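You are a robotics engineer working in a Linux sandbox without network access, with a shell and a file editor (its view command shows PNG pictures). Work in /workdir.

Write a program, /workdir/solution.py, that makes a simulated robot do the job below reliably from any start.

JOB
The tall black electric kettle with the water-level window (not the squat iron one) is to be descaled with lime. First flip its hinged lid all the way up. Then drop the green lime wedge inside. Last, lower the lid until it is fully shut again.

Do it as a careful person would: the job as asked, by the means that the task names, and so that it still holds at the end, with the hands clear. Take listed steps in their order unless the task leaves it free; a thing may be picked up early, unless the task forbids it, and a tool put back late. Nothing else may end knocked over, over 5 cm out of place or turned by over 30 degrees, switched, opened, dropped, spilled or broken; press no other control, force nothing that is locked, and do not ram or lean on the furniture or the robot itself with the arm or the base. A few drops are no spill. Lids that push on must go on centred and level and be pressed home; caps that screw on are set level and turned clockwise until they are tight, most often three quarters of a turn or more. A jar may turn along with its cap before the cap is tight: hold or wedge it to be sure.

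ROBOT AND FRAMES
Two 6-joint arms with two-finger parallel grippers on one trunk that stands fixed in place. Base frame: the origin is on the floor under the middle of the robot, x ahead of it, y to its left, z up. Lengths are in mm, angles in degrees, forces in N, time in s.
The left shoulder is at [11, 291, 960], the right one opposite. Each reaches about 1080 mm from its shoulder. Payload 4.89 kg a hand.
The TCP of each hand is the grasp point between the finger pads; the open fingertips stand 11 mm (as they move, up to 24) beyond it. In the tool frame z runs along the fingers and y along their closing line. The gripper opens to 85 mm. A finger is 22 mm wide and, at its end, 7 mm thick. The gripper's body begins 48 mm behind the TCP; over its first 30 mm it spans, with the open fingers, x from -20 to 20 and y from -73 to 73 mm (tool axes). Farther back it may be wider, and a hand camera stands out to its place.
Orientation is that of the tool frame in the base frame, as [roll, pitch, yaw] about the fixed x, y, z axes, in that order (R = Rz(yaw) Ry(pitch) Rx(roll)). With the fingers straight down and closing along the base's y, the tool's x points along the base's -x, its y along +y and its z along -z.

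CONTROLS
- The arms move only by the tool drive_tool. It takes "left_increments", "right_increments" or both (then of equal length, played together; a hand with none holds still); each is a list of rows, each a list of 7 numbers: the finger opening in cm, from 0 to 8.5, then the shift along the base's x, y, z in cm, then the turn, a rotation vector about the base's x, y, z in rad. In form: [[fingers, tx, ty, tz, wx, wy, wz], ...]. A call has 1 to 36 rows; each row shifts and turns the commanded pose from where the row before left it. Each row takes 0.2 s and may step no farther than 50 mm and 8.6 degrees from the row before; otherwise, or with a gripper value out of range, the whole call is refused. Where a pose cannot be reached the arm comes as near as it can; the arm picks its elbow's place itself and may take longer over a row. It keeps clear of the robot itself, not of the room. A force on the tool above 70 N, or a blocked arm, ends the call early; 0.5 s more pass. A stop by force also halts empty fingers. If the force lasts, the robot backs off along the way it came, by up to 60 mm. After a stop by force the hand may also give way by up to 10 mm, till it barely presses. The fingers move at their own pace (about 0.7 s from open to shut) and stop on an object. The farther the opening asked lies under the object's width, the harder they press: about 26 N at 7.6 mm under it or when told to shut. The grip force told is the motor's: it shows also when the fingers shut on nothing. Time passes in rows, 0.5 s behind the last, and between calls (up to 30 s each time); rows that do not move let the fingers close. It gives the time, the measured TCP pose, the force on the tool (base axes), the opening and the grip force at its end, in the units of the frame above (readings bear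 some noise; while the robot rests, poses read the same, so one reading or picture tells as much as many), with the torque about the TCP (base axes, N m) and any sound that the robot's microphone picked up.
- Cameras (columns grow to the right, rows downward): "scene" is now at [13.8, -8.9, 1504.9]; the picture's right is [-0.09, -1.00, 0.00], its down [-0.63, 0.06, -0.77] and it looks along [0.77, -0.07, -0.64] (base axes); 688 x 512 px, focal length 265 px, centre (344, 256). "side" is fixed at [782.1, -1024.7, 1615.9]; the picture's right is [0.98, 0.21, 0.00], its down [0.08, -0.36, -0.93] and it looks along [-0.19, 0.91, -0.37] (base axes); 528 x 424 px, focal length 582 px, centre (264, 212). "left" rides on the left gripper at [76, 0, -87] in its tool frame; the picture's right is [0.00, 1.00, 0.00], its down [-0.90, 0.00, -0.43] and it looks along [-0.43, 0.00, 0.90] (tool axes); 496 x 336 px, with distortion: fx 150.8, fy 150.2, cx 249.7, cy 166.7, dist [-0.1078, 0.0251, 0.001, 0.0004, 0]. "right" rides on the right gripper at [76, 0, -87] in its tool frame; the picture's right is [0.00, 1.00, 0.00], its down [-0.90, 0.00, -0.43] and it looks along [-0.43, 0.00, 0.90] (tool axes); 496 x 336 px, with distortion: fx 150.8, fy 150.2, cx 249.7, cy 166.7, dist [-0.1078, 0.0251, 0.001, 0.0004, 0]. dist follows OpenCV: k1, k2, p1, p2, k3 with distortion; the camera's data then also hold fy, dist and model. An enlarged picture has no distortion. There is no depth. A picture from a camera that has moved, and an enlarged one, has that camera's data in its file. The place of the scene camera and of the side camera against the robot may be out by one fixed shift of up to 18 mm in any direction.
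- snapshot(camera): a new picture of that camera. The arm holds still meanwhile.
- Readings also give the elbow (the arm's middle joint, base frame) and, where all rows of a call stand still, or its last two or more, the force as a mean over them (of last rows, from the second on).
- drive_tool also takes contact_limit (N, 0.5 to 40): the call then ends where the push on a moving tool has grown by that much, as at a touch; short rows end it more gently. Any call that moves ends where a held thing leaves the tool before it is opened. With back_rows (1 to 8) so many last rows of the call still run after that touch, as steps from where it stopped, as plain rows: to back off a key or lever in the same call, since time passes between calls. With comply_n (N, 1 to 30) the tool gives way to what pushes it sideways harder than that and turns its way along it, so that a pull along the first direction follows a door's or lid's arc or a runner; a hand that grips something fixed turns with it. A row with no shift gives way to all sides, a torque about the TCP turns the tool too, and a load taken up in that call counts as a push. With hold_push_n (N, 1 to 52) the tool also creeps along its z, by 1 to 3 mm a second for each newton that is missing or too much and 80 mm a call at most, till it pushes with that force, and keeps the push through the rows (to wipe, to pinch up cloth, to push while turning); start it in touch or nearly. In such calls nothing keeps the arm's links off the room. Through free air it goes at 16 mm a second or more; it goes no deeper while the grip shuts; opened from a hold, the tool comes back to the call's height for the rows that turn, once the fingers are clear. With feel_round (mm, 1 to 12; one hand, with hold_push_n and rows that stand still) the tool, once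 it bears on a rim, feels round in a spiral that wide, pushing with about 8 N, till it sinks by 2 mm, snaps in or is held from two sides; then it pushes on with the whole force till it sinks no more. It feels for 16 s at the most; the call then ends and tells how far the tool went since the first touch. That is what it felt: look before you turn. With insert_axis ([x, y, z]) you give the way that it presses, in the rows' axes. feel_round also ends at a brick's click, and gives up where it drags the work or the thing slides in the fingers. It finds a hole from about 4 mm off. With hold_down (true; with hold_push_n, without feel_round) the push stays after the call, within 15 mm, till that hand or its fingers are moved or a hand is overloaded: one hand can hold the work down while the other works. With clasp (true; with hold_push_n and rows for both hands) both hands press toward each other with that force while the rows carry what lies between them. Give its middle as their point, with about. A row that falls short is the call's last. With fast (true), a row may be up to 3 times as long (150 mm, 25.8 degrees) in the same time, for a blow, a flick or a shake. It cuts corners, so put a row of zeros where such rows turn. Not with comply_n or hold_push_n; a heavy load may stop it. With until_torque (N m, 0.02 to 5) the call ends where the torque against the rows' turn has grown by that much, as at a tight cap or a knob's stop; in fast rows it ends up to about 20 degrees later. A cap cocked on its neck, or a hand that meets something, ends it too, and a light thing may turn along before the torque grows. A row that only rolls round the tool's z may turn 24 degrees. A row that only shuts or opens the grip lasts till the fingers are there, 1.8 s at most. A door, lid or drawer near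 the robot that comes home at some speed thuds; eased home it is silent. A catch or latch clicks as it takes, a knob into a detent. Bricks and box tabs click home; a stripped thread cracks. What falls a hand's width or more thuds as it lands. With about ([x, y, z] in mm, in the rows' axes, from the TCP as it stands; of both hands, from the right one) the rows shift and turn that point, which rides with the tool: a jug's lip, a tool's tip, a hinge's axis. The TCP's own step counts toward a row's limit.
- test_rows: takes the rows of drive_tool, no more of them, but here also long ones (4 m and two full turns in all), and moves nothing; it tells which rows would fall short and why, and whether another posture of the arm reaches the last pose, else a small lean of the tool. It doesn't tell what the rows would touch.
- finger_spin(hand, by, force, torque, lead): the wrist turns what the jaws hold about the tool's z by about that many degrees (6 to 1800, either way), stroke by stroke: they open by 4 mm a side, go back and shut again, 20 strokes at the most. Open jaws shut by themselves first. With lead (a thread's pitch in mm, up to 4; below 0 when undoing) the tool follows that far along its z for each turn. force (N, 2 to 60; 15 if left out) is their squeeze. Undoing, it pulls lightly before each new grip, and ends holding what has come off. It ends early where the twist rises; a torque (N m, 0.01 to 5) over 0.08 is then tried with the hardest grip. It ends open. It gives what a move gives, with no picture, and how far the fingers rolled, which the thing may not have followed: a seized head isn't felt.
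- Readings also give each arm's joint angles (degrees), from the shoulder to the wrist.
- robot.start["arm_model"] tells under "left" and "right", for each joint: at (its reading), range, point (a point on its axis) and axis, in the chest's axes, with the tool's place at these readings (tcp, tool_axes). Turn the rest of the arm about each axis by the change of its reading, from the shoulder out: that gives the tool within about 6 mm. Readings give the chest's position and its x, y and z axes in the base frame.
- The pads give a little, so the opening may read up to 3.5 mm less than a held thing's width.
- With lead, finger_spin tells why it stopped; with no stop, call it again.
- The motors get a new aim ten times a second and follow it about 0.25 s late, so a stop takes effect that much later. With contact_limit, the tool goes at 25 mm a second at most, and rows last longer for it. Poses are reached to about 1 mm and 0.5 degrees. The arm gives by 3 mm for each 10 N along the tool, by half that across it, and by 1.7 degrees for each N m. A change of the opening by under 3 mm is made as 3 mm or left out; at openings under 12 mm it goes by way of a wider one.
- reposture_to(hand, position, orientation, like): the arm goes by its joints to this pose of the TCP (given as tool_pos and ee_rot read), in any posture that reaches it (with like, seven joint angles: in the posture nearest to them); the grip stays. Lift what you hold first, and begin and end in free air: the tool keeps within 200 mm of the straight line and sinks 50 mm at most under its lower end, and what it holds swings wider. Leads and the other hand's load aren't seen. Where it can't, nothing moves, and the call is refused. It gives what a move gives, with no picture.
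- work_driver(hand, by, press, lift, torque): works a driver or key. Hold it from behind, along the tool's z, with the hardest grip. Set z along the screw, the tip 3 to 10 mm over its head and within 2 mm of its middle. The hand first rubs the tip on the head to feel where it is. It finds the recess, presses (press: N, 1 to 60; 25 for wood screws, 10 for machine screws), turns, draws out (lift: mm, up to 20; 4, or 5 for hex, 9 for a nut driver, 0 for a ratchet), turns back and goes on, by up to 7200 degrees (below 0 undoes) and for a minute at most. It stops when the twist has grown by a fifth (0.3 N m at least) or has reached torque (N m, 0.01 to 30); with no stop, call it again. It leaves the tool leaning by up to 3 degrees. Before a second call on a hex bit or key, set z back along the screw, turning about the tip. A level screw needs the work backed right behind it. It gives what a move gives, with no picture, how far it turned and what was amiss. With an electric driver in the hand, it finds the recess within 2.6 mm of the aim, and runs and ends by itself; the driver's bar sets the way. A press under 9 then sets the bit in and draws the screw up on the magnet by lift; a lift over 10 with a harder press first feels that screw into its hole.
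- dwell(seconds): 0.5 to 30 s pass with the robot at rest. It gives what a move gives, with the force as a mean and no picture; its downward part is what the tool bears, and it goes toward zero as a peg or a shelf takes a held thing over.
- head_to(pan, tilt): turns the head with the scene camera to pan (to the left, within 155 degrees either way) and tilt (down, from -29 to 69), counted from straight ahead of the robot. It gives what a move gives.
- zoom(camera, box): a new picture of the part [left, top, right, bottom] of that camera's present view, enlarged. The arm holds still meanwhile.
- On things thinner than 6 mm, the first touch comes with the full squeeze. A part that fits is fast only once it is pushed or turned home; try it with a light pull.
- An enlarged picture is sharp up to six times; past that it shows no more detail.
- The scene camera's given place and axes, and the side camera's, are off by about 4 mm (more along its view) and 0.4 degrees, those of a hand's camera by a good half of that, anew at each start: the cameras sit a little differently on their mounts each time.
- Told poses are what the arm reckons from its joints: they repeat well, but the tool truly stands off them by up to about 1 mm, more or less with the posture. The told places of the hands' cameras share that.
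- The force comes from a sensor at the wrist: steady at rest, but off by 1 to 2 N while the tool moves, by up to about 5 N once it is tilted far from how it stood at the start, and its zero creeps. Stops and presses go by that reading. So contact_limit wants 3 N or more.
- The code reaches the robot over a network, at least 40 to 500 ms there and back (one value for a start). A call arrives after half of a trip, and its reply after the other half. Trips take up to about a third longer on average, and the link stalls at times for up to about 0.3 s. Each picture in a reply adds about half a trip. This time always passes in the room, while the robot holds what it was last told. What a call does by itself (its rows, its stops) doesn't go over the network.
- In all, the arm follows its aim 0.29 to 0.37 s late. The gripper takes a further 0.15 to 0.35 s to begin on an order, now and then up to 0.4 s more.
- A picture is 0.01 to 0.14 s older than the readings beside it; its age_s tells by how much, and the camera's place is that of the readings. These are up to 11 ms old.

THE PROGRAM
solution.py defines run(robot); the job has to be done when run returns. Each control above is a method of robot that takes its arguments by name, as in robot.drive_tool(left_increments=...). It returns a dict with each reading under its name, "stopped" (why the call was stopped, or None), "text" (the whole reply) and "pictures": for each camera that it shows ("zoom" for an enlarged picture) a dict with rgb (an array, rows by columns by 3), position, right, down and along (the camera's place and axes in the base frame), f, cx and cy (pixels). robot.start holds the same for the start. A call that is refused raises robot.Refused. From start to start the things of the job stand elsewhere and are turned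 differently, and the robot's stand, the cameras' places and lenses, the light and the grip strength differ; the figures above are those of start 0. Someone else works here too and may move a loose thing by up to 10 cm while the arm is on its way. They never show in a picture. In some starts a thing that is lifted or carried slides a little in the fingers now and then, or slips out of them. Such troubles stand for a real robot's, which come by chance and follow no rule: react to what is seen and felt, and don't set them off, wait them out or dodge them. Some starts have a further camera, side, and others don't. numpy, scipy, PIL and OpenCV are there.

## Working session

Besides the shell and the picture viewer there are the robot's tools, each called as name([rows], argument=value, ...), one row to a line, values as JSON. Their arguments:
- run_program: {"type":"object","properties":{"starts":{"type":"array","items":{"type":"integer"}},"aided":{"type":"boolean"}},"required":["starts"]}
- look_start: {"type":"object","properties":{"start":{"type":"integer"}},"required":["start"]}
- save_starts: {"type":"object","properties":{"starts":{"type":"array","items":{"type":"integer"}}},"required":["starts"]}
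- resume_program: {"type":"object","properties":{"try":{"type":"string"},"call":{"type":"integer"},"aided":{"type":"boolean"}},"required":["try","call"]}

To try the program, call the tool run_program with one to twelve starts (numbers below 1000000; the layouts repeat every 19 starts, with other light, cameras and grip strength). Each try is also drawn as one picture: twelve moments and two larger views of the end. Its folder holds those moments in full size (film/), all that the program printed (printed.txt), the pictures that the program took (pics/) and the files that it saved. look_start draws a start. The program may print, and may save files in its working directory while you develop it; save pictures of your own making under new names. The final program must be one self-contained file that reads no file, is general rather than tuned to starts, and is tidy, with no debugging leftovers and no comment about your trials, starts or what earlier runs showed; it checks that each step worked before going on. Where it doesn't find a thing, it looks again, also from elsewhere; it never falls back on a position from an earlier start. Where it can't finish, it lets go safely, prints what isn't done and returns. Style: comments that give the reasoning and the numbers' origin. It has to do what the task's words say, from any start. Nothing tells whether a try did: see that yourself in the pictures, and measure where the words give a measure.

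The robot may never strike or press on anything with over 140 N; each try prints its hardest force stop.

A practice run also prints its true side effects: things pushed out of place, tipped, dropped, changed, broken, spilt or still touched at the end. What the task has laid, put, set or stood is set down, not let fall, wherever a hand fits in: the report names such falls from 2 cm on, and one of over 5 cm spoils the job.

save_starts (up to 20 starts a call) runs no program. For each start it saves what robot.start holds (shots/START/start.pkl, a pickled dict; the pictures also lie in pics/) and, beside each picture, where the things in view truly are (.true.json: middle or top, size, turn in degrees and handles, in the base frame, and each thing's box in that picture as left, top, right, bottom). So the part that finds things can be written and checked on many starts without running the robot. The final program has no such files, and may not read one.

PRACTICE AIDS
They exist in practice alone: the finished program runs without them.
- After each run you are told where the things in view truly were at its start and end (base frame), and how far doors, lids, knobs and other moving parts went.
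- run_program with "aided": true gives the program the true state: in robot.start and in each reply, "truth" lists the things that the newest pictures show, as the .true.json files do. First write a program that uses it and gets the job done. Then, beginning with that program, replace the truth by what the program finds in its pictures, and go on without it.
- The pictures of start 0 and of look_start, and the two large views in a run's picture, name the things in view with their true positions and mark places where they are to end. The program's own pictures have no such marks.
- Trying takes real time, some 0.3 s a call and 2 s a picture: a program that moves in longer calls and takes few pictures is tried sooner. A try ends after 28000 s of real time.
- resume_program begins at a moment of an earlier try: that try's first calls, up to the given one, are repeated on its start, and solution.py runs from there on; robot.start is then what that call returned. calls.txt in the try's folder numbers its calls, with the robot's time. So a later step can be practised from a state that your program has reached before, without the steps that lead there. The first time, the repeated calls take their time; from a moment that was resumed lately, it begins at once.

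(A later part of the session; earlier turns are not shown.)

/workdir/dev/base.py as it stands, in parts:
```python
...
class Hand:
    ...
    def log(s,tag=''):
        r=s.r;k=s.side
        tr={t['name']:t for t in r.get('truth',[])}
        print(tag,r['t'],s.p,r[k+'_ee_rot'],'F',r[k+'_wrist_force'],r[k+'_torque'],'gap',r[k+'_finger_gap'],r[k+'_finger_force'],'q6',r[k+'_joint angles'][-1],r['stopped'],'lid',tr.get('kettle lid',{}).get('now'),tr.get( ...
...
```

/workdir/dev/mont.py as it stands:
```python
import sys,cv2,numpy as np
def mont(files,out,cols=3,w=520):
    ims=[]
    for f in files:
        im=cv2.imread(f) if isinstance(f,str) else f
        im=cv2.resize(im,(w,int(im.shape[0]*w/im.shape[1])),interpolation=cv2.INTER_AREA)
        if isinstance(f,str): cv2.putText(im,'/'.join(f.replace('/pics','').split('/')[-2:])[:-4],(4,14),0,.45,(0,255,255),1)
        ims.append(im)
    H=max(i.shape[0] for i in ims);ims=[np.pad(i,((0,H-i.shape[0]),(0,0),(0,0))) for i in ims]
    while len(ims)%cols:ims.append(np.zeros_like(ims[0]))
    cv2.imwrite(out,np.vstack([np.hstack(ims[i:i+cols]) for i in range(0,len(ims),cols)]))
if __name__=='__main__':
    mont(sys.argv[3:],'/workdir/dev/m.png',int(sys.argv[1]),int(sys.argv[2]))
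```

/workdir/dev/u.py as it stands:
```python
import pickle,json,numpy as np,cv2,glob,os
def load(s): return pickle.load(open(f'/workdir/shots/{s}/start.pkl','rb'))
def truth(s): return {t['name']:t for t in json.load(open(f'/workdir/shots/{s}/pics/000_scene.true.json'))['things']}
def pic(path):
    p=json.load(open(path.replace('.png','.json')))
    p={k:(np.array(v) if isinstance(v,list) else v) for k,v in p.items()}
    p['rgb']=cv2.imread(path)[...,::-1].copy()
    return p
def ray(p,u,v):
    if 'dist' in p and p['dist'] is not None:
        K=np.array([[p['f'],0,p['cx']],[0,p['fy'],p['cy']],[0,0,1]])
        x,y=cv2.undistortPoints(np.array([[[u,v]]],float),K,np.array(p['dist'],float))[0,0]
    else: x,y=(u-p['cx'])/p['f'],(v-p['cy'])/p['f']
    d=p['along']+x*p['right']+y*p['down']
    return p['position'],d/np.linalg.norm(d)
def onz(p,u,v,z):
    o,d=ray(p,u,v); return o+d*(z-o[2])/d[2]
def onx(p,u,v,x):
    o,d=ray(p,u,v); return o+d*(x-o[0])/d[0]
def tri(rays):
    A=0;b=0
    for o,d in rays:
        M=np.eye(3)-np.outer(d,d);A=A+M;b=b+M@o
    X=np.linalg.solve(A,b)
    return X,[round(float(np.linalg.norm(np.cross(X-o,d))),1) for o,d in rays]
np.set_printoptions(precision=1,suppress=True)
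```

run_program(starts=[0,2,3,6,9,11,13,15,17,18], aided=true)

```text
start 0: the program ran to its end; ended at 36 s after 16 calls; force stops 0; side effects: none; picture: runs/010_start0/film.png
truly, at the start (base frame, mm): kettle lid middle [771.0, 14.0, 1130.0], turned to -0.0 degrees (shut 0.0, open 82.0); lime wedge middle [491.0, 24.0, 928.0], turned -126.0 degrees; kettle middle [770.0, -14.0, 1029.0], turned -90.0 degrees
truly, at the end (base frame, mm): kettle lid middle [771.0, 14.0, 1130.0], turned to -0.0 degrees (shut 0.0, open 82.0); lime wedge middle [491.0, 24.0, 928.0], turned -126.0 degrees; kettle middle [770.0, -14.0, 1029.0], turned -90.0 degrees; kettle switch middle [673.0, -38.0, 953.0], turned to 0.0 degrees (shut 0.0, open 14.0); green jar lid middle [940.0, 245.0, 1078.0], turned -104.0 degrees; kettle base middle [770.0, 18.0, 926.0], turned -90.0 degrees; right pan grate middle [703.0, 460.0, 928.0], turned -90.0 degrees; darjeeling tea jar middle [940.0, 245.0, 996.0], turned -104.0 degrees; iron kettle handle middle [850.0, 494.0, 1089.0], turned to -0.0 degrees (shut -105.0, open 105.0); burner cap middle [569.0, 464.0, 924.0], turned -90.0 degrees; iron kettle lid middle [850.0, 494.0, 1031.0], turned -90.0 degrees; cast iron kettle middle [853.0, 515.0, 989.0], turned 82.0 degrees; burner cap middle [839.0, 474.0, 924.0], turned -90.0 degrees; pan drawer middle [626.0, 75.0, 764.0], slid to 0.0 (shut 0.0, open 400.0)
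truly, parts that move: kettle lid turns from 0 (shut) to 82 (open) degrees: -0 at the start, -0 to -0 on the way, -0 at the end; large front burner knob turns from 0 (shut) to 170 (open) degrees: 0 at the start, 0 to 0 on the way, 0 at the end; kettle switch turns from 0 (shut) to 14 (open) degrees: 0 at the start, 0 to 0 on the way, 0 at the end; pan drawer slides from 0 (shut) to 400 (open) mm: 0 at the start, 0 to 0 on the way, 0 at the end; iron kettle handle turns from -105 (shut) to 105 (open) degrees: -0 at the start, -0 to -0 on the way, -0 at the end
swing [ 20.7 -11.6  73.7  62.1  90.   20.7] [-60.8 -42.8 109.4  51.5  47.1  68.2] 0.16377312373482805
swing [ 19.8 -12.5  74.4  62.   89.9  20. ] [-63.4 -56.1 116.7  67.1  45.4  99.3] 0.005706163132155894
swing [-61.6 -55.1 115.5  66.4  46.3  96.5] [  30.4    2.2  110.6  166.8  102.6 -171. ] 0.0022117769703887398
swing [-60.8 -42.7 109.4  51.5  47.1  68.3] [ -9.1  -1.6 105.  130.9  46.4 127.1] 0.06810655163202924

start 2: the program ran to its end; ended at 36 s after 16 calls; force stops 0; side effects: none; picture: runs/010_start2/film.png
truly, at the start (base frame, mm): kettle lid middle [771.0, 15.0, 1130.0], turned to -0.0 degrees (shut 0.0, open 82.0); lime wedge middle [752.0, 225.0, 928.0], turned -136.0 degrees; kettle middle [770.0, -13.0, 1029.0], turned -90.0 degrees
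truly, at the end (base frame, mm): kettle lid middle [771.0, 15.0, 1130.0], turned to -0.0 degrees (shut 0.0, open 82.0); lime wedge middle [752.0, 225.0, 928.0], turned -136.0 degrees; kettle middle [770.0, -13.0, 1029.0], turned -90.0 degrees; kettle switch middle [673.0, -37.0, 953.0], turned to 0.0 degrees (shut 0.0, open 14.0); green jar lid middle [940.0, 245.0, 1078.0], turned -104.0 degrees; kettle base middle [770.0, 18.0, 926.0], turned -90.0 degrees; right pan grate middle [703.0, 460.0, 928.0], turned -90.0 degrees; darjeeling tea jar middle [940.0, 245.0, 996.0], turned -104.0 degrees; iron kettle handle middle [850.0, 495.0, 1089.0], turned to -0.0 degrees (shut -105.0, open 105.0); burner cap middle [569.0, 464.0, 924.0], turned -90.0 degrees; iron kettle lid middle [850.0, 495.0, 1031.0], turned -90.0 degrees; cast iron kettle middle [853.0, 515.0, 989.0], turned 82.0 degrees; burner cap middle [839.0, 474.0, 924.0], turned -90.0 degrees; pan drawer middle [626.0, 75.0, 764.0], slid to 0.0 (shut 0.0, open 400.0)
truly, parts that move: kettle lid turns from 0 (shut) to 82 (open) degrees: -0 at the start, -0 to -0 on the way, -0 at the end; large front burner knob turns from 0 (shut) to 170 (open) degrees: 0 at the start, 0 to 0 on the way, 0 at the end; kettle switch turns from 0 (shut) to 14 (open) degrees: 0 at the start, 0 to 0 on the way, 0 at the end; pan drawer slides from 0 (shut) to 400 (open) mm: 0 at the start, 0 to 0 on the way, 0 at the end; iron kettle handle turns from -105 (shut) to 105 (open) degrees: -0 at the start, -0 to -0 on the way, -0 at the end
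swing [ 17.4 -15.2  76.2  61.1  90.   17.4] [-60.8 -42.8 109.4  51.5  47.1  68.3] 0.16553323812754964
swing [27.6 -3.7 67.2 63.4 90.  27.5] [-63.4 -56.1 116.7  67.1  45.4  99.3] 0.005747948440472689
swing [-61.4 -54.9 115.6  67.   46.3  97.5] [  30.4    2.2  110.6  166.8  102.6 -171. ] 0.0022104721780511773
swing [-60.6 -42.8 109.4  51.6  47.1  68.4] [ -9.1  -1.6 105.  130.9  46.5 127.1] 0.0679482762557162

start 3: the program crashed; ended at 17 s after 7 calls; force stops 0; side effects: none; picture: runs/010_start3/film.png
truly, at the start (base frame, mm): kettle lid middle [871.0, 14.0, 1130.0], turned to -0.0 degrees (shut 0.0, open 82.0); lime wedge middle [658.0, 203.0, 928.0], turned -89.0 degrees; kettle middle [870.0, -14.0, 1029.0], turned -90.0 degrees
truly, at the end (base frame, mm): kettle lid middle [871.0, 14.0, 1130.0], turned to -0.0 degrees (shut 0.0, open 82.0); lime wedge middle [658.0, 203.0, 928.0], turned -89.0 degrees; kettle middle [870.0, -14.0, 1029.0], turned -90.0 degrees; burner cap middle [669.0, 464.0, 924.0], turned -90.0 degrees; large front burner knob middle [446.0, 390.0, 803.0], turned to 0.0 degrees (shut 0.0, open 170.0)
truly, parts that move: kettle lid turns from 0 (shut) to 82 (open) degrees: -0 at the start, -0 to -0 on the way, -0 at the end; large front burner knob turns from 0 (shut) to 170 (open) degrees: 0 at the start, 0 to 0 on the way, 0 at the end
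swing [ 17.6 -11.   64.4  53.5  89.9  17.6] [-60.8 -42.8 109.4  51.5  47.1  68.2] 0.16499287750752742
swing [ 22.2 -10.   72.5  62.6  90.   22.1] [-63.4 -56.1 116.6  67.   45.4  99.2] 0.0058966646515172015
swing [-61.1 -54.9 115.5  66.9  46.5  97.3] [  24.8   12.1   99.3  166.    98.  -174.3] 0.0009692951827852019
Traceback (most recent call last):
  File "solution.py", line 86, in run
    swing(h,o+[-210,-50,260],aim(15,35));h.grip(85);zoom_on(robot,'right',box);l.r=h.r
    ~~~~~^^^^^^^^^^^^^^^^^^^^^^^^^^^^^^^
  File "solution.py", line 66, in swing
    assert e<2 and abs(q1[5])<174
           ^^^^^^^^^^^^^^^^^^^^^^
AssertionError

start 6: the program crashed; ended at 14 s after 7 calls; force stops 0; side effects: none; picture: runs/010_start6/film.png
truly, at the start (base frame, mm): kettle lid middle [771.0, -36.0, 1130.0], turned to -0.0 degrees (shut 0.0, open 82.0); lime wedge middle [509.0, 59.0, 928.0], turned -82.0 degrees; kettle middle [770.0, -64.0, 1029.0], turned -90.0 degrees
truly, at the end (base frame, mm): kettle lid middle [771.0, -36.0, 1130.0], turned to -0.0 degrees (shut 0.0, open 82.0); lime wedge middle [509.0, 59.0, 928.0], turned -82.0 degrees; kettle middle [770.0, -64.0, 1029.0], turned -90.0 degrees; burner cap middle [569.0, 414.0, 924.0], turned -90.0 degrees; large front burner knob middle [346.0, 340.0, 803.0], turned to 0.0 degrees (shut 0.0, open 170.0); right pan grate middle [703.0, 410.0, 928.0], turned -90.0 degrees
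truly, parts that move: kettle lid turns from 0 (shut) to 82 (open) degrees: -0 at the start, -0 to -0 on the way, -0 at the end; large front burner knob turns from 0 (shut) to 170 (open) degrees: 0 at the start, 0 to 0 on the way, 0 at the end
swing [22.3 -4.8 57.6 52.7 90.  22. ] [-60.8 -42.8 109.4  51.4  47.1  68.2] 0.15988384007853246
swing [23.8 -8.  70.9 63.  90.  24. ] [-63.4 -56.1 116.6  67.1  45.4  99.3] 0.0057439923232595475
swing [-61.8 -55.1 115.6  66.5  46.1  97.1] [  24.4   -2.7  115.5  167.5   97.7 -174.6] 0.0022388987082680107
Traceback (most recent call last):
  File "solution.py", line 86, in run
    swing(h,o+[-210,-50,260],aim(15,35));h.grip(85);zoom_on(robot,'right',box);l.r=h.r
    ~~~~~^^^^^^^^^^^^^^^^^^^^^^^^^^^^^^^
  File "solution.py", line 66, in swing
    assert e<2 and abs(q1[5])<174
           ^^^^^^^^^^^^^^^^^^^^^^
AssertionError

start 9: the program crashed; ended at 13 s after 7 calls; force stops 0; side effects: none; picture: runs/010_start9/film.png
truly, at the start (base frame, mm): kettle lid middle [820.0, -86.0, 1130.0], turned to -0.0 degrees (shut 0.0, open 82.0); lime wedge middle [683.0, 166.0, 928.0], turned 166.0 degrees; kettle middle [820.0, -114.0, 1029.0], turned -90.0 degrees
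truly, at the end (base frame, mm): kettle lid middle [820.0, -86.0, 1130.0], turned to -0.0 degrees (shut 0.0, open 82.0); lime wedge middle [683.0, 166.0, 928.0], turned 166.0 degrees; kettle middle [820.0, -114.0, 1029.0], turned -90.0 degrees; burner cap middle [619.0, 364.0, 924.0], turned -90.0 degrees; large front burner knob middle [396.0, 290.0, 803.0], turned to 0.0 degrees (shut 0.0, open 170.0); kettle burner knob middle [396.0, 517.0, 803.0], turned to 0.0 degrees (shut 0.0, open 170.0)
truly, parts that move: kettle lid turns from 0 (shut) to 82 (open) degrees: -0 at the start, -0 to -0 on the way, -0 at the end; large front burner knob turns from 0 (shut) to 170 (open) degrees: 0 at the start, 0 to 0 on the way, 0 at the end; kettle burner knob turns from 0 (shut) to 170 (open) degrees: 0 at the start, 0 to 0 on the way, 0 at the end
swing [ 21.  -11.4  73.5  62.1  90.   20.9] [-60.8 -42.8 109.4  51.5  47.1  68.2] 0.1659801180657268
swing [ 16.4 -16.2  77.   60.8  90.   16.4] [-63.4 -56.1 116.7  67.1  45.4  99.3] 0.005690719582683378
swing [-60.8 -55.  115.6  67.4  46.7  97.5] [  15.3   -1.4  114.3  168.    90.2 -179.8] 0.0016050997991763068
Traceback (most recent call last):
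  File "solution.py", line 86, in run
    swing(h,o+[-210,-50,260],aim(15,35));h.grip(85);zoom_on(robot,'right',box);l.r=h.r
    ~~~~~^^^^^^^^^^^^^^^^^^^^^^^^^^^^^^^
  File "solution.py", line 66, in swing
    assert e<2 and abs(q1[5])<174
           ^^^^^^^^^^^^^^^^^^^^^^
AssertionError

start 11: the program ran to its end; ended at 37 s after 17 calls; force stops 0; side effects: none; picture: runs/010_start11/film.png
truly, at the start (base frame, mm): kettle lid middle [821.0, 14.0, 1130.0], turned to -0.0 degrees (shut 0.0, open 82.0); lime wedge middle [517.0, 268.0, 928.0], turned -94.0 degrees; kettle middle [820.0, -14.0, 1029.0], turned -90.0 degrees
truly, at the end (base frame, mm): kettle lid middle [821.0, 14.0, 1130.0], turned to -0.0 degrees (shut 0.0, open 82.0); lime wedge middle [517.0, 268.0, 928.0], turned -94.0 degrees; kettle middle [820.0, -14.0, 1029.0], turned -90.0 degrees; kettle switch middle [723.0, -38.0, 953.0], turned to 0.0 degrees (shut 0.0, open 14.0); green jar lid middle [990.0, 245.0, 1078.0], turned -104.0 degrees; kettle base middle [820.0, 18.0, 926.0], turned -90.0 degrees; right pan grate middle [753.0, 460.0, 928.0], turned -90.0 degrees; darjeeling tea jar middle [990.0, 245.0, 996.0], turned -104.0 degrees; iron kettle handle middle [900.0, 494.0, 1089.0], turned to -0.0 degrees (shut -105.0, open 105.0); burner cap middle [619.0, 464.0, 924.0], turned -90.0 degrees; iron kettle lid middle [900.0, 494.0, 1031.0], turned -90.0 degrees; cast iron kettle middle [903.0, 515.0, 989.0], turned 82.0 degrees; burner cap middle [889.0, 474.0, 924.0], turned -90.0 degrees; pan drawer middle [676.0, 75.0, 764.0], slid to 0.0 (shut 0.0, open 400.0)
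truly, parts that move: kettle lid turns from 0 (shut) to 82 (open) degrees: -0 at the start, -0 to -0 on the way, -0 at the end; large front burner knob turns from 0 (shut) to 170 (open) degrees: 0 at the start, 0 to 0 on the way, 0 at the end; kettle switch turns from 0 (shut) to 14 (open) degrees: 0 at the start, 0 to 0 on the way, 0 at the end; pan drawer slides from 0 (shut) to 400 (open) mm: 0 at the start, 0 to 0 on the way, 0 at the end; iron kettle handle turns from -105 (shut) to 105 (open) degrees: -0 at the start, -0 to -0 on the way, -0 at the end
swing [ 19.5 -12.9  74.6  61.7  90.   19.5] [-60.8 -42.8 109.4  51.5  47.1  68.2] 0.16403538312016758
swing [26.6 -1.2 56.8 55.6 90.  26.6] [-63.4 -56.1 116.7  67.2  45.4  99.3] 0.005709368681623617
swing [-61.7 -55.  115.3  66.4  46.2  97. ] [  27.4    7.1  105.3  166.7  100.1 -172.8] 0.0015161649942609257
swing [-60.5 -42.8 109.4  51.9  47.1  68.4] [ -8.2   5.4  97.8 131.5  46.9 128.2] 0.02381163871615536

start 13: the program crashed; ended at 16 s after 7 calls; force stops 0; side effects: none; picture: runs/010_start13/film.png
truly, at the start (base frame, mm): kettle lid middle [820.0, -86.0, 1130.0], turned to -0.0 degrees (shut 0.0, open 82.0); lime wedge middle [638.0, 40.0, 928.0], turned 170.0 degrees; kettle middle [820.0, -114.0, 1029.0], turned -90.0 degrees
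truly, at the end (base frame, mm): kettle lid middle [820.0, -86.0, 1130.0], turned to -0.0 degrees (shut 0.0, open 82.0); lime wedge middle [638.0, 40.0, 928.0], turned 170.0 degrees; kettle middle [820.0, -114.0, 1029.0], turned -90.0 degrees; burner cap middle [619.0, 364.0, 924.0], turned -90.0 degrees; large front burner knob middle [396.0, 290.0, 803.0], turned to 0.0 degrees (shut 0.0, open 170.0); kettle burner knob middle [396.0, 517.0, 803.0], turned to 0.0 degrees (shut 0.0, open 170.0)
truly, parts that move: kettle lid turns from 0 (shut) to 82 (open) degrees: -0 at the start, -0 to -0 on the way, -0 at the end; large front burner knob turns from 0 (shut) to 170 (open) degrees: 0 at the start, 0 to 0 on the way, 0 at the end; kettle burner knob turns from 0 (shut) to 170 (open) degrees: 0 at the start, 0 to 0 on the way, 0 at the end
swing [26.4 -5.  68.3 63.3 90.  26.4] [-60.8 -42.8 109.4  51.5  47.1  68.2] 0.16637035088471158
swing [22.6 -9.5 72.1 62.6 90.  22.6] [-63.4 -56.1 116.7  67.1  45.4  99.3] 0.0058733243936623415
swing [-61.3 -54.8 115.6  67.   46.4  97.4] [  15.2   -1.4  114.4  168.    90.2 -179.9] 0.001628469362580787
Traceback (most recent call last):
  File "solution.py", line 86, in run
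    swing(h,o+[-210,-50,260],aim(15,35));h.grip(85);zoom_on(robot,'right',box);l.r=h.r
    ~~~~~^^^^^^^^^^^^^^^^^^^^^^^^^^^^^^^
  File "solution.py", line 66, in swing
    assert e<2 and abs(q1[5])<174
           ^^^^^^^^^^^^^^^^^^^^^^
AssertionError

start 15: the program crashed; ended at 15 s after 7 calls; force stops 0; side effects: none; picture: runs/010_start15/film.png
truly, at the start (base frame, mm): kettle lid middle [821.0, -36.0, 1130.0], turned to -0.0 degrees (shut 0.0, open 82.0); lime wedge middle [590.0, 57.0, 928.0], turned -160.0 degrees; kettle middle [820.0, -64.0, 1029.0], turned -90.0 degrees
truly, at the end (base frame, mm): kettle lid middle [821.0, -36.0, 1130.0], turned to -0.0 degrees (shut 0.0, open 82.0); lime wedge middle [590.0, 57.0, 928.0], turned -160.0 degrees; kettle middle [820.0, -64.0, 1029.0], turned -90.0 degrees; burner cap middle [619.0, 414.0, 924.0], turned -90.0 degrees; large front burner knob middle [396.0, 340.0, 803.0], turned to 0.0 degrees (shut 0.0, open 170.0)
truly, parts that move: kettle lid turns from 0 (shut) to 82 (open) degrees: -0 at the start, -0 to -0 on the way, -0 at the end; large front burner knob turns from 0 (shut) to 170 (open) degrees: 0 at the start, 0 to 0 on the way, 0 at the end
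swing [ 20.4 -12.   74.   62.   89.9  20.4] [-60.8 -42.8 109.4  51.5  47.1  68.2] 0.1648807725916182
swing [23.2 -8.7 71.5 62.7 90.  23.3] [-63.4 -56.1 116.7  67.1  45.4  99.3] 0.005748044984205757
swing [-61.4 -54.9 115.5  66.6  46.4  97.2] [  21.7    2.7  110.1  167.7   95.5 -176.2] 0.00171069617501356
Traceback (most recent call last):
  File "solution.py", line 86, in run
    swing(h,o+[-210,-50,260],aim(15,35));h.grip(85);zoom_on(robot,'right',box);l.r=h.r
    ~~~~~^^^^^^^^^^^^^^^^^^^^^^^^^^^^^^^
  File "solution.py", line 66, in swing
    assert e<2 and abs(q1[5])<174
           ^^^^^^^^^^^^^^^^^^^^^^
AssertionError

start 17: the program crashed; ended at 14 s after 7 calls; force stops 0; side effects: none; picture: runs/010_start17/film.png
truly, at the start (base frame, mm): kettle lid middle [871.0, -36.0, 1130.0], turned to -0.0 degrees (shut 0.0, open 82.0); lime wedge middle [886.0, 109.0, 928.0], turned 142.0 degrees; kettle middle [870.0, -64.0, 1029.0], turned -90.0 degrees
truly, at the end (base frame, mm): kettle lid middle [871.0, -36.0, 1130.0], turned to -0.0 degrees (shut 0.0, open 82.0); lime wedge middle [886.0, 109.0, 928.0], turned 142.0 degrees; kettle middle [870.0, -64.0, 1029.0], turned -90.0 degrees; burner cap middle [669.0, 414.0, 924.0], turned -90.0 degrees; large front burner knob middle [446.0, 340.0, 803.0], turned to 0.0 degrees (shut 0.0, open 170.0)
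truly, parts that move: kettle lid turns from 0 (shut) to 82 (open) degrees: -0 at the start, -0 to -0 on the way, -0 at the end; large front burner knob turns from 0 (shut) to 170 (open) degrees: 0 at the start, 0 to 0 on the way, 0 at the end
swing [ 19.8 -10.6  67.9  57.4  90.   19.7] [-60.8 -42.8 109.4  51.5  47.1  68.3] 0.16856528571776366
swing [ 17.4 -12.6  68.5  55.9  90.   17.5] [-63.3 -56.1 116.7  67.2  45.4  99.4] 0.0056280798070850796
swing [-61.2 -54.9 115.4  66.9  46.5  96.9] [  19.5    8.2  104.1  167.2   93.7 -177.4] 0.001206389982746652
Traceback (most recent call last):
  File "solution.py", line 86, in run
    swing(h,o+[-210,-50,260],aim(15,35));h.grip(85);zoom_on(robot,'right',box);l.r=h.r
    ~~~~~^^^^^^^^^^^^^^^^^^^^^^^^^^^^^^^
  File "solution.py", line 66, in swing
    assert e<2 and abs(q1[5])<174
           ^^^^^^^^^^^^^^^^^^^^^^
AssertionError

start 18: the program crashed; ended at 15 s after 7 calls; force stops 0; side effects: none; picture: runs/010_start18/film.png
truly, at the start (base frame, mm): kettle lid middle [820.0, -86.0, 1130.0], turned to -0.0 degrees (shut 0.0, open 82.0); lime wedge middle [643.0, 11.0, 928.0], turned 150.0 degrees; kettle middle [820.0, -114.0, 1029.0], turned -90.0 degrees
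truly, at the end (base frame, mm): kettle lid middle [820.0, -86.0, 1130.0], turned to -0.0 degrees (shut 0.0, open 82.0); lime wedge middle [643.0, 11.0, 928.0], turned 150.0 degrees; kettle middle [820.0, -114.0, 1029.0], turned -90.0 degrees; burner cap middle [619.0, 364.0, 924.0], turned -90.0 degrees; large front burner knob middle [396.0, 290.0, 803.0], turned to 0.0 degrees (shut 0.0, open 170.0); kettle burner knob middle [396.0, 517.0, 803.0], turned to 0.0 degrees (shut 0.0, open 170.0)
truly, parts that move: kettle lid turns from 0 (shut) to 82 (open) degrees: -0 at the start, -0 to -0 on the way, -0 at the end; large front burner knob turns from 0 (shut) to 170 (open) degrees: 0 at the start, 0 to 0 on the way, 0 at the end; kettle burner knob turns from 0 (shut) to 170 (open) degrees: 0 at the start, 0 to 0 on the way, 0 at the end
swing [30.  -0.5 64.  63.6 90.  30. ] [-60.8 -42.8 109.4  51.5  47.1  68.3] 0.17064872422700716
swing [20.5 -7.7 61.2 53.5 89.9 20.7] [-63.4 -56.1 116.7  67.2  45.4  99.3] 0.005687727485291293
swing [-61.3 -55.  115.4  67.1  46.5  97.6] [  15.3   -1.4  114.3  168.    90.2 -179.9] 0.001609290891262977
Traceback (most recent call last):
  File "solution.py", line 86, in run
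    swing(h,o+[-210,-50,260],aim(15,35));h.grip(85);zoom_on(robot,'right',box);l.r=h.r
    ~~~~~^^^^^^^^^^^^^^^^^^^^^^^^^^^^^^^
  File "solution.py", line 66, in swing
    assert e<2 and abs(q1[5])<174
           ^^^^^^^^^^^^^^^^^^^^^^
AssertionError
```

```bash
mkdir -p /workdir/src; cd /workdir/src; cat > a_head.py <<'E'
"""Descale the electric kettle: flip its lid up, drop the lime wedge in, shut the lid.

The lid's catch holds more than the kettle weighs, so one hand presses on the spout while the
other takes the lid's knob and swings it about the hinge. The first hand then fetches the wedge
and lets it go in the kettle's mouth, and the second lowers the lid and presses it home.

Things are found by fitting their known shapes to the pictures. Lengths are in mm, angles in
degrees and forces in N; places are in the base frame unless a comment names another.
"""
import itertools

import cv2
import numpy as np
from scipy import ndimage, optimize
from scipy.spatial import cKDTree
from scipy.spatial.transform import Rotation

X, Y, UP = np.eye(3)


class Trouble(Exception):
    """A step did not work out; the text says what was seen or felt."""


def turn(axis, degrees):
    return Rotation.from_rotvec(np.asarray(axis, float) * np.radians(degrees)).as_matrix()


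def rotvec(matrix):
    return Rotation.from_matrix(matrix).as_rotvec()


def norm(vectors):
    return np.linalg.norm(vectors, axis=-1)


def pointing(yaw, pitch):
    """The tool's axes with the fingers `pitch` below level, heading `yaw`, closing level.

    The hand's camera is then underneath, which keeps the last joint near the middle of its range.
    """
    return turn(UP, yaw) @ turn(Y, pitch + 90)


E
cat > b_shapes.py <<'E'
# ---------------------------------------------------------------------------------------- shapes
# The kettle's own frame has its origin on the worktop under its axis, x along the hinge and y
# toward the spout. Its sizes were triangulated from close pictures of the hand cameras.
RIM = 212.0                             # height of the rim
HINGE = np.array([0.0, -62.0, 215.0])
KNOB = np.array([0.0, 13.0, 238.0])     # middle of the knob's head, lid shut
KNOB_WIDTH = 24.0
LID_UP = 82.0                           # where the lid meets its stop
WINDOW_BEARING = 160.5                  # of the water-level window, from x
WEDGE = np.array([27.0, 26.0, 25.0])    # half axes of the lime, of which the wedge is a quarter


def ring(radius, z, y=0.0, n=40):
    a = np.linspace(0, 2 * np.pi, n, endpoint=False)
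    return np.c_[radius * np.cos(a), y + radius * np.sin(a), np.full(n, z)]


def tube(a, b, radius):
    """A rod with round ends."""
    ball = np.vstack([ring(radius * np.cos(e), radius * np.sin(e), n=12)
                      for e in np.radians(range(-75, 76, 30))])
    return np.vstack([ball + a, ball + b])


def body_radius(z):
    return np.interp(z, [16, RIM], [78, 60.5])


def lid_parts(angle):
    """The domed lid, cut off straight at the spout, and its knob, swung up by `angle`."""
    dome = np.vstack([ring(59, 214), ring(57, 218), ring(40, 223), ring(15, 226)])
    dome[:, 1] = np.minimum(dome[:, 1], 42)
    knob = np.vstack([ring(r, z, KNOB[1], 16) for r, z in ((9, 232), (12, 236), (12, 242), (8, 246))])
    return [(part - HINGE) @ turn(X, angle).T + HINGE for part in (dome, knob)]


def kettle_parts(lid=0.0):
    """Convex point sets whose union is the kettle on its base."""
    base = np.vstack([ring(88, 1), ring(88, 22)])
    body = np.vstack([ring(body_radius(z), z) for z in (16, RIM)])
    spout = np.array([[-8, 81, RIM], [8, 81, RIM], [-30, 52, RIM], [30, 52, RIM], [0, 62, 185]])
    switch = np.array([[x, y, 38] for x in (80, 127) for y in (-12, 12)]) @ turn(UP, 210).T
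    grip = np.array([[0, y, z] for y, z in ((-62, 195), (-98, 198), (-114, 193), (-122, 178),
                                            (-129, 84), (-123, 67), (-108, 59), (-76, 53))])
    handle = [tube(a, b, 12) for a, b in zip(grip, grip[1:])]
    return [base, body, spout, switch, *handle, *lid_parts(lid)]


def window_line(offset=0.0):
    """Points up the middle of the water-level window, or `offset` to one side of it."""
    z = np.linspace(60, 145, 12)
    r = body_radius(z)
    a = np.radians(WINDOW_BEARING) + offset / r
    return np.c_[r * np.cos(a), r * np.sin(a), z]


def wedge_points(on_skin):
    """The wedge about its middle on the worktop, long in x: on a cut face, or rocking on its skin."""
    a, b = np.meshgrid(np.radians(np.linspace(0, 180, 25)), np.radians(np.linspace(0, 90, 9)))
    points = np.c_[np.cos(a).ravel(), (np.sin(a) * np.cos(b)).ravel(), (np.sin(a) * np.sin(b)).ravel()]
    points = points * WEDGE @ turn(X, 225 if on_skin else 0).T
    return points - [0, (points[:, 1].min() + points[:, 1].max()) / 2, points[:, 2].min()]


def placed(points, pose):
    """Points of a thing's own frame in the base frame; a pose is (x, y, z, yaw)."""
    return np.asarray(points, float) @ turn(UP, pose[3]).T + pose[:3]


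E
cat > c_vision.py <<'E'
# ---------------------------------------------------------------------------------------- seeing
WORKTOP = 915.0     # the standard height; only the first guess, the fit and a touch correct it
SEARCHED = (350, 1100, -600, 600)   # x and y limits of what the arms could reach on a worktop


def project(picture, points):
    """Pixel places of base-frame points."""
    d = np.asarray(points, float) - picture["position"]
    depth = np.maximum(d @ picture["along"], 1.0)
    x, y = d @ picture["right"] / depth, d @ picture["down"] / depth
    scale = picture["f"]
    if picture.get("dist") is not None:
        r2 = x * x + y * y
        scale = scale * (1 + picture["dist"][0] * r2 + picture["dist"][1] * r2 * r2)
    return np.stack([picture["cx"] + scale * x, picture["cy"] + scale * y], axis=-1)


def sample(image, pixels, outside=None):
    return ndimage.map_coordinates(image, [pixels[..., 1], pixels[..., 0]], order=1,
                                   mode="nearest" if outside is None else "constant",
                                   cval=outside or 0.0)


def log_grey(picture, blur):
    """Log brightness: differences in it are ratios, whatever the light. The 12 damps the grain."""
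    return cv2.GaussianBlur(np.log(picture["rgb"].mean(axis=2, dtype=np.float32) + 12), (0, 0), blur)


def pixels_per_mm(picture, point):
    return picture["f"] / ((point - picture["position"]) @ picture["along"])


def outline(parts, pose, picture, spacing=4.0):
    """Points (own frame) on the outline that the parts' union shows, with its outward normals."""
    hulls, found = [], []
    for part in parts:
        pixels = project(picture, placed(part, pose))
        order = cv2.convexHull(pixels.astype(np.float32), returnPoints=False).ravel()
        corners = pixels[order]
        edges = np.roll(corners, -1, axis=0) - corners
        normals = np.c_[edges[:, 1], -edges[:, 0]] / np.maximum(norm(edges), 1e-9)[:, None]
        hulls.append((normals, (normals * corners).sum(axis=1)))
        loop = part[np.r_[order, order[0]]]
        run = np.r_[0, np.cumsum(norm(edges))]
        at = np.arange(0, run[-1], spacing * pixels_per_mm(picture, pose[:3] + 120 * UP))
        found.append((np.column_stack([np.interp(at, run, c) for c in loop.T]),
                      normals[np.searchsorted(run, at, side="right") - 1]))
    points, normals = (np.vstack(each) for each in zip(*found))
    beyond = project(picture, placed(points, pose)) + 2 * normals
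    hidden = np.any([(beyond @ n.T < limit).all(axis=1) for n, limit in hulls], axis=0)
    return points[~hidden], normals[~hidden]


def edge_meter(parts, pose, picture, blur):
    """A function of the pose: how well (-1 to 1) the outline of these dark parts lies on edges.

    `blur` (mm) sets how far off an edge still counts. A step of a quarter in brightness counts
    almost as much as a larger one, so that glare and the bright worktop don't outvote the rest.
    """
    points, normals = outline(parts, pose, picture)
    width = max(0.8, blur * pixels_per_mm(picture, pose[:3] + 120 * UP))
    grey = log_grey(picture, width)

    def meter(at):
        pixels = project(picture, placed(points, at))
        step = sample(grey, pixels + width * normals) - sample(grey, pixels - width * normals)
        return np.mean(step / (np.abs(step) + 0.25))
    return meter


def window_meter(picture, pose, blur):
    """A function of the pose: how much the window's pale stripe stands out from the black wall."""
    grey = log_grey(picture, max(0.7, blur * pixels_per_mm(picture, pose[:3] + 120 * UP)))
    lines = np.array([window_line(offset) for offset in (0, -18, 18)])

    def meter(at):
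        middle, left, right = sample(grey, project(picture, placed(lines, at)))
        return np.mean(middle - np.maximum(left, right))
    return meter


def faces_window(picture, pose):
    middle = placed(window_line()[6], pose)
    outward = turn(UP, pose[3] + WINDOW_BEARING) @ X
    sight = (picture["position"] - middle) * [1, 1, 0]
    return outward @ sight > 0.5 * norm(sight)


def fit_kettle(pictures, pose, lid=0.0, free=(0, 1, 2, 3), blurs=(8, 4, 2, 1)):
    """Refine the pose's `free` entries from coarse to fine. Gives the pose and its edge score."""
    pose, free, parts = np.array(pose, float), list(free), kettle_parts(lid)
    for blur in blurs:
        edges = [edge_meter(parts, pose, picture, blur) for picture in pictures]
        windows = [window_meter(picture, pose, max(blur, 3)) for picture in pictures
                   if faces_window(picture, pose)]

        def misfit(values):
            pose[free] = values
            return -sum(m(pose) for m in edges) - 0.1 * sum(m(pose) for m in windows)
        simplex = pose[free] + 1.5 * blur * np.eye(len(free) + 1, len(free), -1)
        pose[free] = optimize.minimize(misfit, pose[free], method="Nelder-Mead", options={
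            "initial_simplex": simplex, "xatol": 0.1, "fatol": 1e-4}).x
    return pose, np.mean([m(pose) for m in edges])


def tall_dark_places(picture, count=3):
    """Places on the worktop where something kettle-sized is dark with bright worktop round its foot."""
    grey = log_grey(picture, 1.0)
    x, y = np.meshgrid(np.arange(*SEARCHED[:2], 10.0), np.arange(*SEARCHED[2:], 10.0))
    feet = np.stack([x, y, np.full_like(x, WORKTOP)], axis=-1)
    away = (feet - picture["position"]) * [1, 1, 0]
    away /= norm(away)[..., None]
    across = np.cross(UP, away)

    def seen(spots):
        return np.array([sample(grey, project(picture, feet + a * away + b * across + z * UP))
                         for a, b, z in spots])
    # The upper quartile, so that the whole shape has to be dark but for the window and glints.
    inside = np.percentile(seen([(0, b, z) for b in (-50, -25, 0, 25, 50) for z in (-30, 20, 80, 140, 200)]),
                           75, axis=0)
    around = [seen(spots).mean(axis=0) for spots in (
        [(-110, b, 0) for b in (-40, 0, 40)],
        [(0, 100, z) for z in (-30, 20, 70)], [(0, -100, z) for z in (-30, 20, 70)])]
    score = (np.min(around, axis=0) + np.mean(around, axis=0)) / 2 - inside
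    peaks = (score == ndimage.maximum_filter(score, 15)) & (score > 0.3)
    return feet[peaks][np.argsort(-score[peaks])[:count]]


def recognise_kettle(picture, foot):
    """The kettle's pose if the thing at `foot` has its outline and its window, else None."""
    pose, _ = fit_kettle([picture], [*foot, 0], free=(0, 1), blurs=(12, 6))
    parts, poses = kettle_parts(), [np.r_[pose[:3], yaw] for yaw in range(-180, 180, 10)]
    pose = max(poses, key=lambda p: edge_meter(parts, p, picture, 5)(p))
    pose, score = fit_kettle([picture], pose, free=(0, 1, 3), blurs=(6, 3, 1.5))
    window = window_meter(picture, pose, 3)(pose)
    return pose, score, window, faces_window(picture, pose)


E
cd ../dev; cat > t1.py <<'E'
import sys,time
from u import *
from mont import mont
exec(''.join(open(f'../src/{n}.py').read() for n in('a_head','b_shapes','c_vision')))
def true_pose(s): return np.r_[np.array(truth(s%19)['kettle lid']['pivot'])+[0,62,-215],0]
def draw(p,pose,lid=0,k=2):
    im=cv2.resize((255*(p['rgb'][...,::-1]/255.)**.7).astype(np.uint8),None,fx=k,fy=k,interpolation=cv2.INTER_CUBIC)
    pts,n=outline(kettle_parts(lid),pose,p)
    for u in project(p,placed(np.vstack([pts,window_line()]),pose)): cv2.circle(im,tuple(int(round(v)) for v in (u+.5)*k-.5),1,(0,255,0),-1)
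    return im
if __name__=='__main__':
  ims=[]
  for s in(0,2,11):
    P=[pic(f) for f in sorted(glob.glob(f'../runs/010_start{s}/pics/*zoom.png'))];tp=true_pose(s)
    for name,ps in(('r',P[2:3]),('l',P[3:4]),('rl',P[2:4])):
        t=time.time();q,sc=fit_kettle(ps,tp+[10,-10,8,3]);print(s,name,q-tp,round(sc,2),round(time.time()-t,1))
    if s!=2: ims+=[draw(p,q) for p in P[2:4]]
  mont(ims,'m.png',2,760)
  for s in range(19):
    p=load(s)['pictures']['scene'];t=time.time();F=tall_dark_places(p);tp=true_pose(s)
    print(s,[(r[0]-tp,round(float(r[1]),2),round(float(r[2]),2)) for r in [recognise_kettle(p,f) for f in F]],round(time.time()-t,1))
E
python3 t1.py
```

```text
0 r [-2.4  2.   1.2  2.2] 0.44 0.1
0 l [-0.2  2.  -1.2  1.1] 0.48 0.1
0 rl [-0.9  2.6  0.   1.5] 0.44 0.1
2 r [ 6.7  3.7 -3.8 -0.7] 0.41 0.1
2 l [-0.6  1.8 -1.4  1.2] 0.46 0.1
2 rl [-1.   3.3 -0.9  1.8] 0.43 0.1
11 r [-0.3 -0.1 -1.5  2. ] 0.41 0.1
11 l [1.1 2.6 0.4 1. ] 0.48 0.1
11 rl [ 2.   0.7 -1.3  0.7] 0.42 0.1
0 [(array([32.5,  4.1,  0. ,  2.8]), 0.51, 1.08), (array([-254.8,  380.7,    0. ,    1.4]), 0.15, -0.17), (array([-211.7,  326. ,    0. ,  -84.8]), 0.12, -0.09)] 1.4
1 [(array([10.6, -7.8,  0. ,  2.6]), 0.58, 1.08), (array([-278. ,  357.7,    0. ,  152.5]), 0.17, -0.08), (array([-130.8,  322.5,    0. ,  154.7]), 0.23, -0.09)] 1.4
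2 [(array([-356.1,  308.2,    0. ,  142.1]), 0.17, -0.27), (array([9.9, 7.6, 0. , 2.6]), 0.56, 1.03), (array([-228.7,  348.3,    0. ,   51.2]), 0.13, -0.08)] 1.4
3 [(array([24.7,  5.1,  0. ,  2.6]), 0.51, 1.03), (array([-293.4,  382.8,    0. ,   51.9]), 0.16, -0.05), (array([-121.4,  350.5,    0. ,  151.4]), 0.2, -0.11)] 1.3
4 [(array([-468.7,  375.4,    0. ,   29.7]), 0.1, -0.07), (array([34.4,  6.8,  0. ,  3.5]), 0.43, 0.98), (array([-328.2,  515.7,    0. ,  128.3]), 0.14, -0.11)] 1.4
5 [(array([-287.1,  293.7,    0. ,  148.5]), 0.14, -0.35), (array([ 9.5, -7.1,  0. ,  2.6]), 0.58, 1.0), (array([-124.5,  318.7,    0. ,  158.7]), 0.21, -0.22)] 1.3
6 [(array([-426.7,  410.8,    0. ,    3.5]), 0.08, -0.41), (array([19.8,  5.5,  0. ,  2.2]), 0.58, 0.96), (array([-247.3,  307.4,    0. ,  150.1]), 0.16, -0.31)] 1.3
7 [(array([ 4.8, -7.2,  0. ,  2.7]), 0.56, 1.05), (array([-254.7,  367. ,    0. ,   -3.8]), 0.11, -0.15), (array([-114.6,  369.1,    0. ,  -24.1]), 0.18, -0.13)] 1.4
8 [(array([10.6, -3.2,  0. ,  2. ]), 0.57, 0.98), (array([-452. ,  307.5,    0. ,  149.4]), 0.12, -0.33), (array([-222.6,  357.9,    0. ,   46.5]), 0.11, -0.04)] 1.4
9 [(array([-451.3,  312.3,    0. ,  148.2]), 0.14, -0.37), (array([15.7, -1.3,  0. ,  2.7]), 0.58, 0.96), (array([-261.4,  362.4,    0. ,  138. ]), 0.17, -0.1)] 1.4
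10 [(array([11.2,  4.4,  0. ,  3.2]), 0.6, 1.03), (array([-426.9,  292.2,    0. ,  -60.6]), 0.17, -0.27), (array([-275.9,  389.2,    0. ,    2.7]), 0.12, -0.09)] 1.4
11 [(array([-255.9,  393.6,    0. ,    0.2]), 0.13, -0.12), (array([23.7,  3.5,  0. ,  2.3]), 0.51, 1.02), (array([-215.2,  374.7,    0. ,   32.6]), 0.13, -0.14)] 1.4
12 [(array([-331.2,  304.3,    0. ,  163.8]), 0.1, -0.4), (array([22.2,  6.3,  0. ,  2.7]), 0.5, 1.06), (array([-118.4,  380.8,    0. ,  162.4]), 0.23, -0.09)] 1.4
13 [(array([  5.1,  10.8,   0. , -68.5]), 0.5, 0.18), (array([-225.8,  384.4,    0. ,   18.5]), 0.08, -0.07), (array([-335.8,  299. ,    0. ,   80.3]), 0.1, -0.23)] 1.5
14 [(array([-269.4,  356. ,    0. ,   -2.1]), 0.12, -0.11), (array([  2.9, -14.1,   0. ,   2.7]), 0.55, 0.98), (array([-285.1,  298. ,    0. ,  144.8]), 0.12, -0.35)] 1.5
15 [(array([-266.2,  377.3,    0. ,    1.4]), 0.15, -0.11), (array([ 28., -11.,   0.,   2.]), 0.5, 1.02), (array([-117. ,  384.9,    0. ,   89.1]), 0.2, -0.04)] 1.5
16 [(array([ 9.8, -5. ,  0. ,  3. ]), 0.55, 1.02), (array([-356.9,  307.8,    0. ,  140.6]), 0.1, -0.26), (array([-261.1,  296.6,    0. ,  149.9]), 0.16, -0.31)] 1.4
17 [(array([26. , -4.5,  0. ,  2.6]), 0.53, 1.05), (array([-281.7,  364.6,    0. ,  -15.5]), 0.13, -0.17), (array([-433.6,  293.6,    0. ,  -65.2]), 0.13, -0.25)] 1.4
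18 [(array([27.3, -7.6,  0. ,  2.2]), 0.52, 1.04), (array([-365.9,  390.8,    0. ,   -3. ]), 0.12, -0.02), (array([-243.7,  308.4,    0. ,  157.6]), 0.11, -0.4)] 1.4
```

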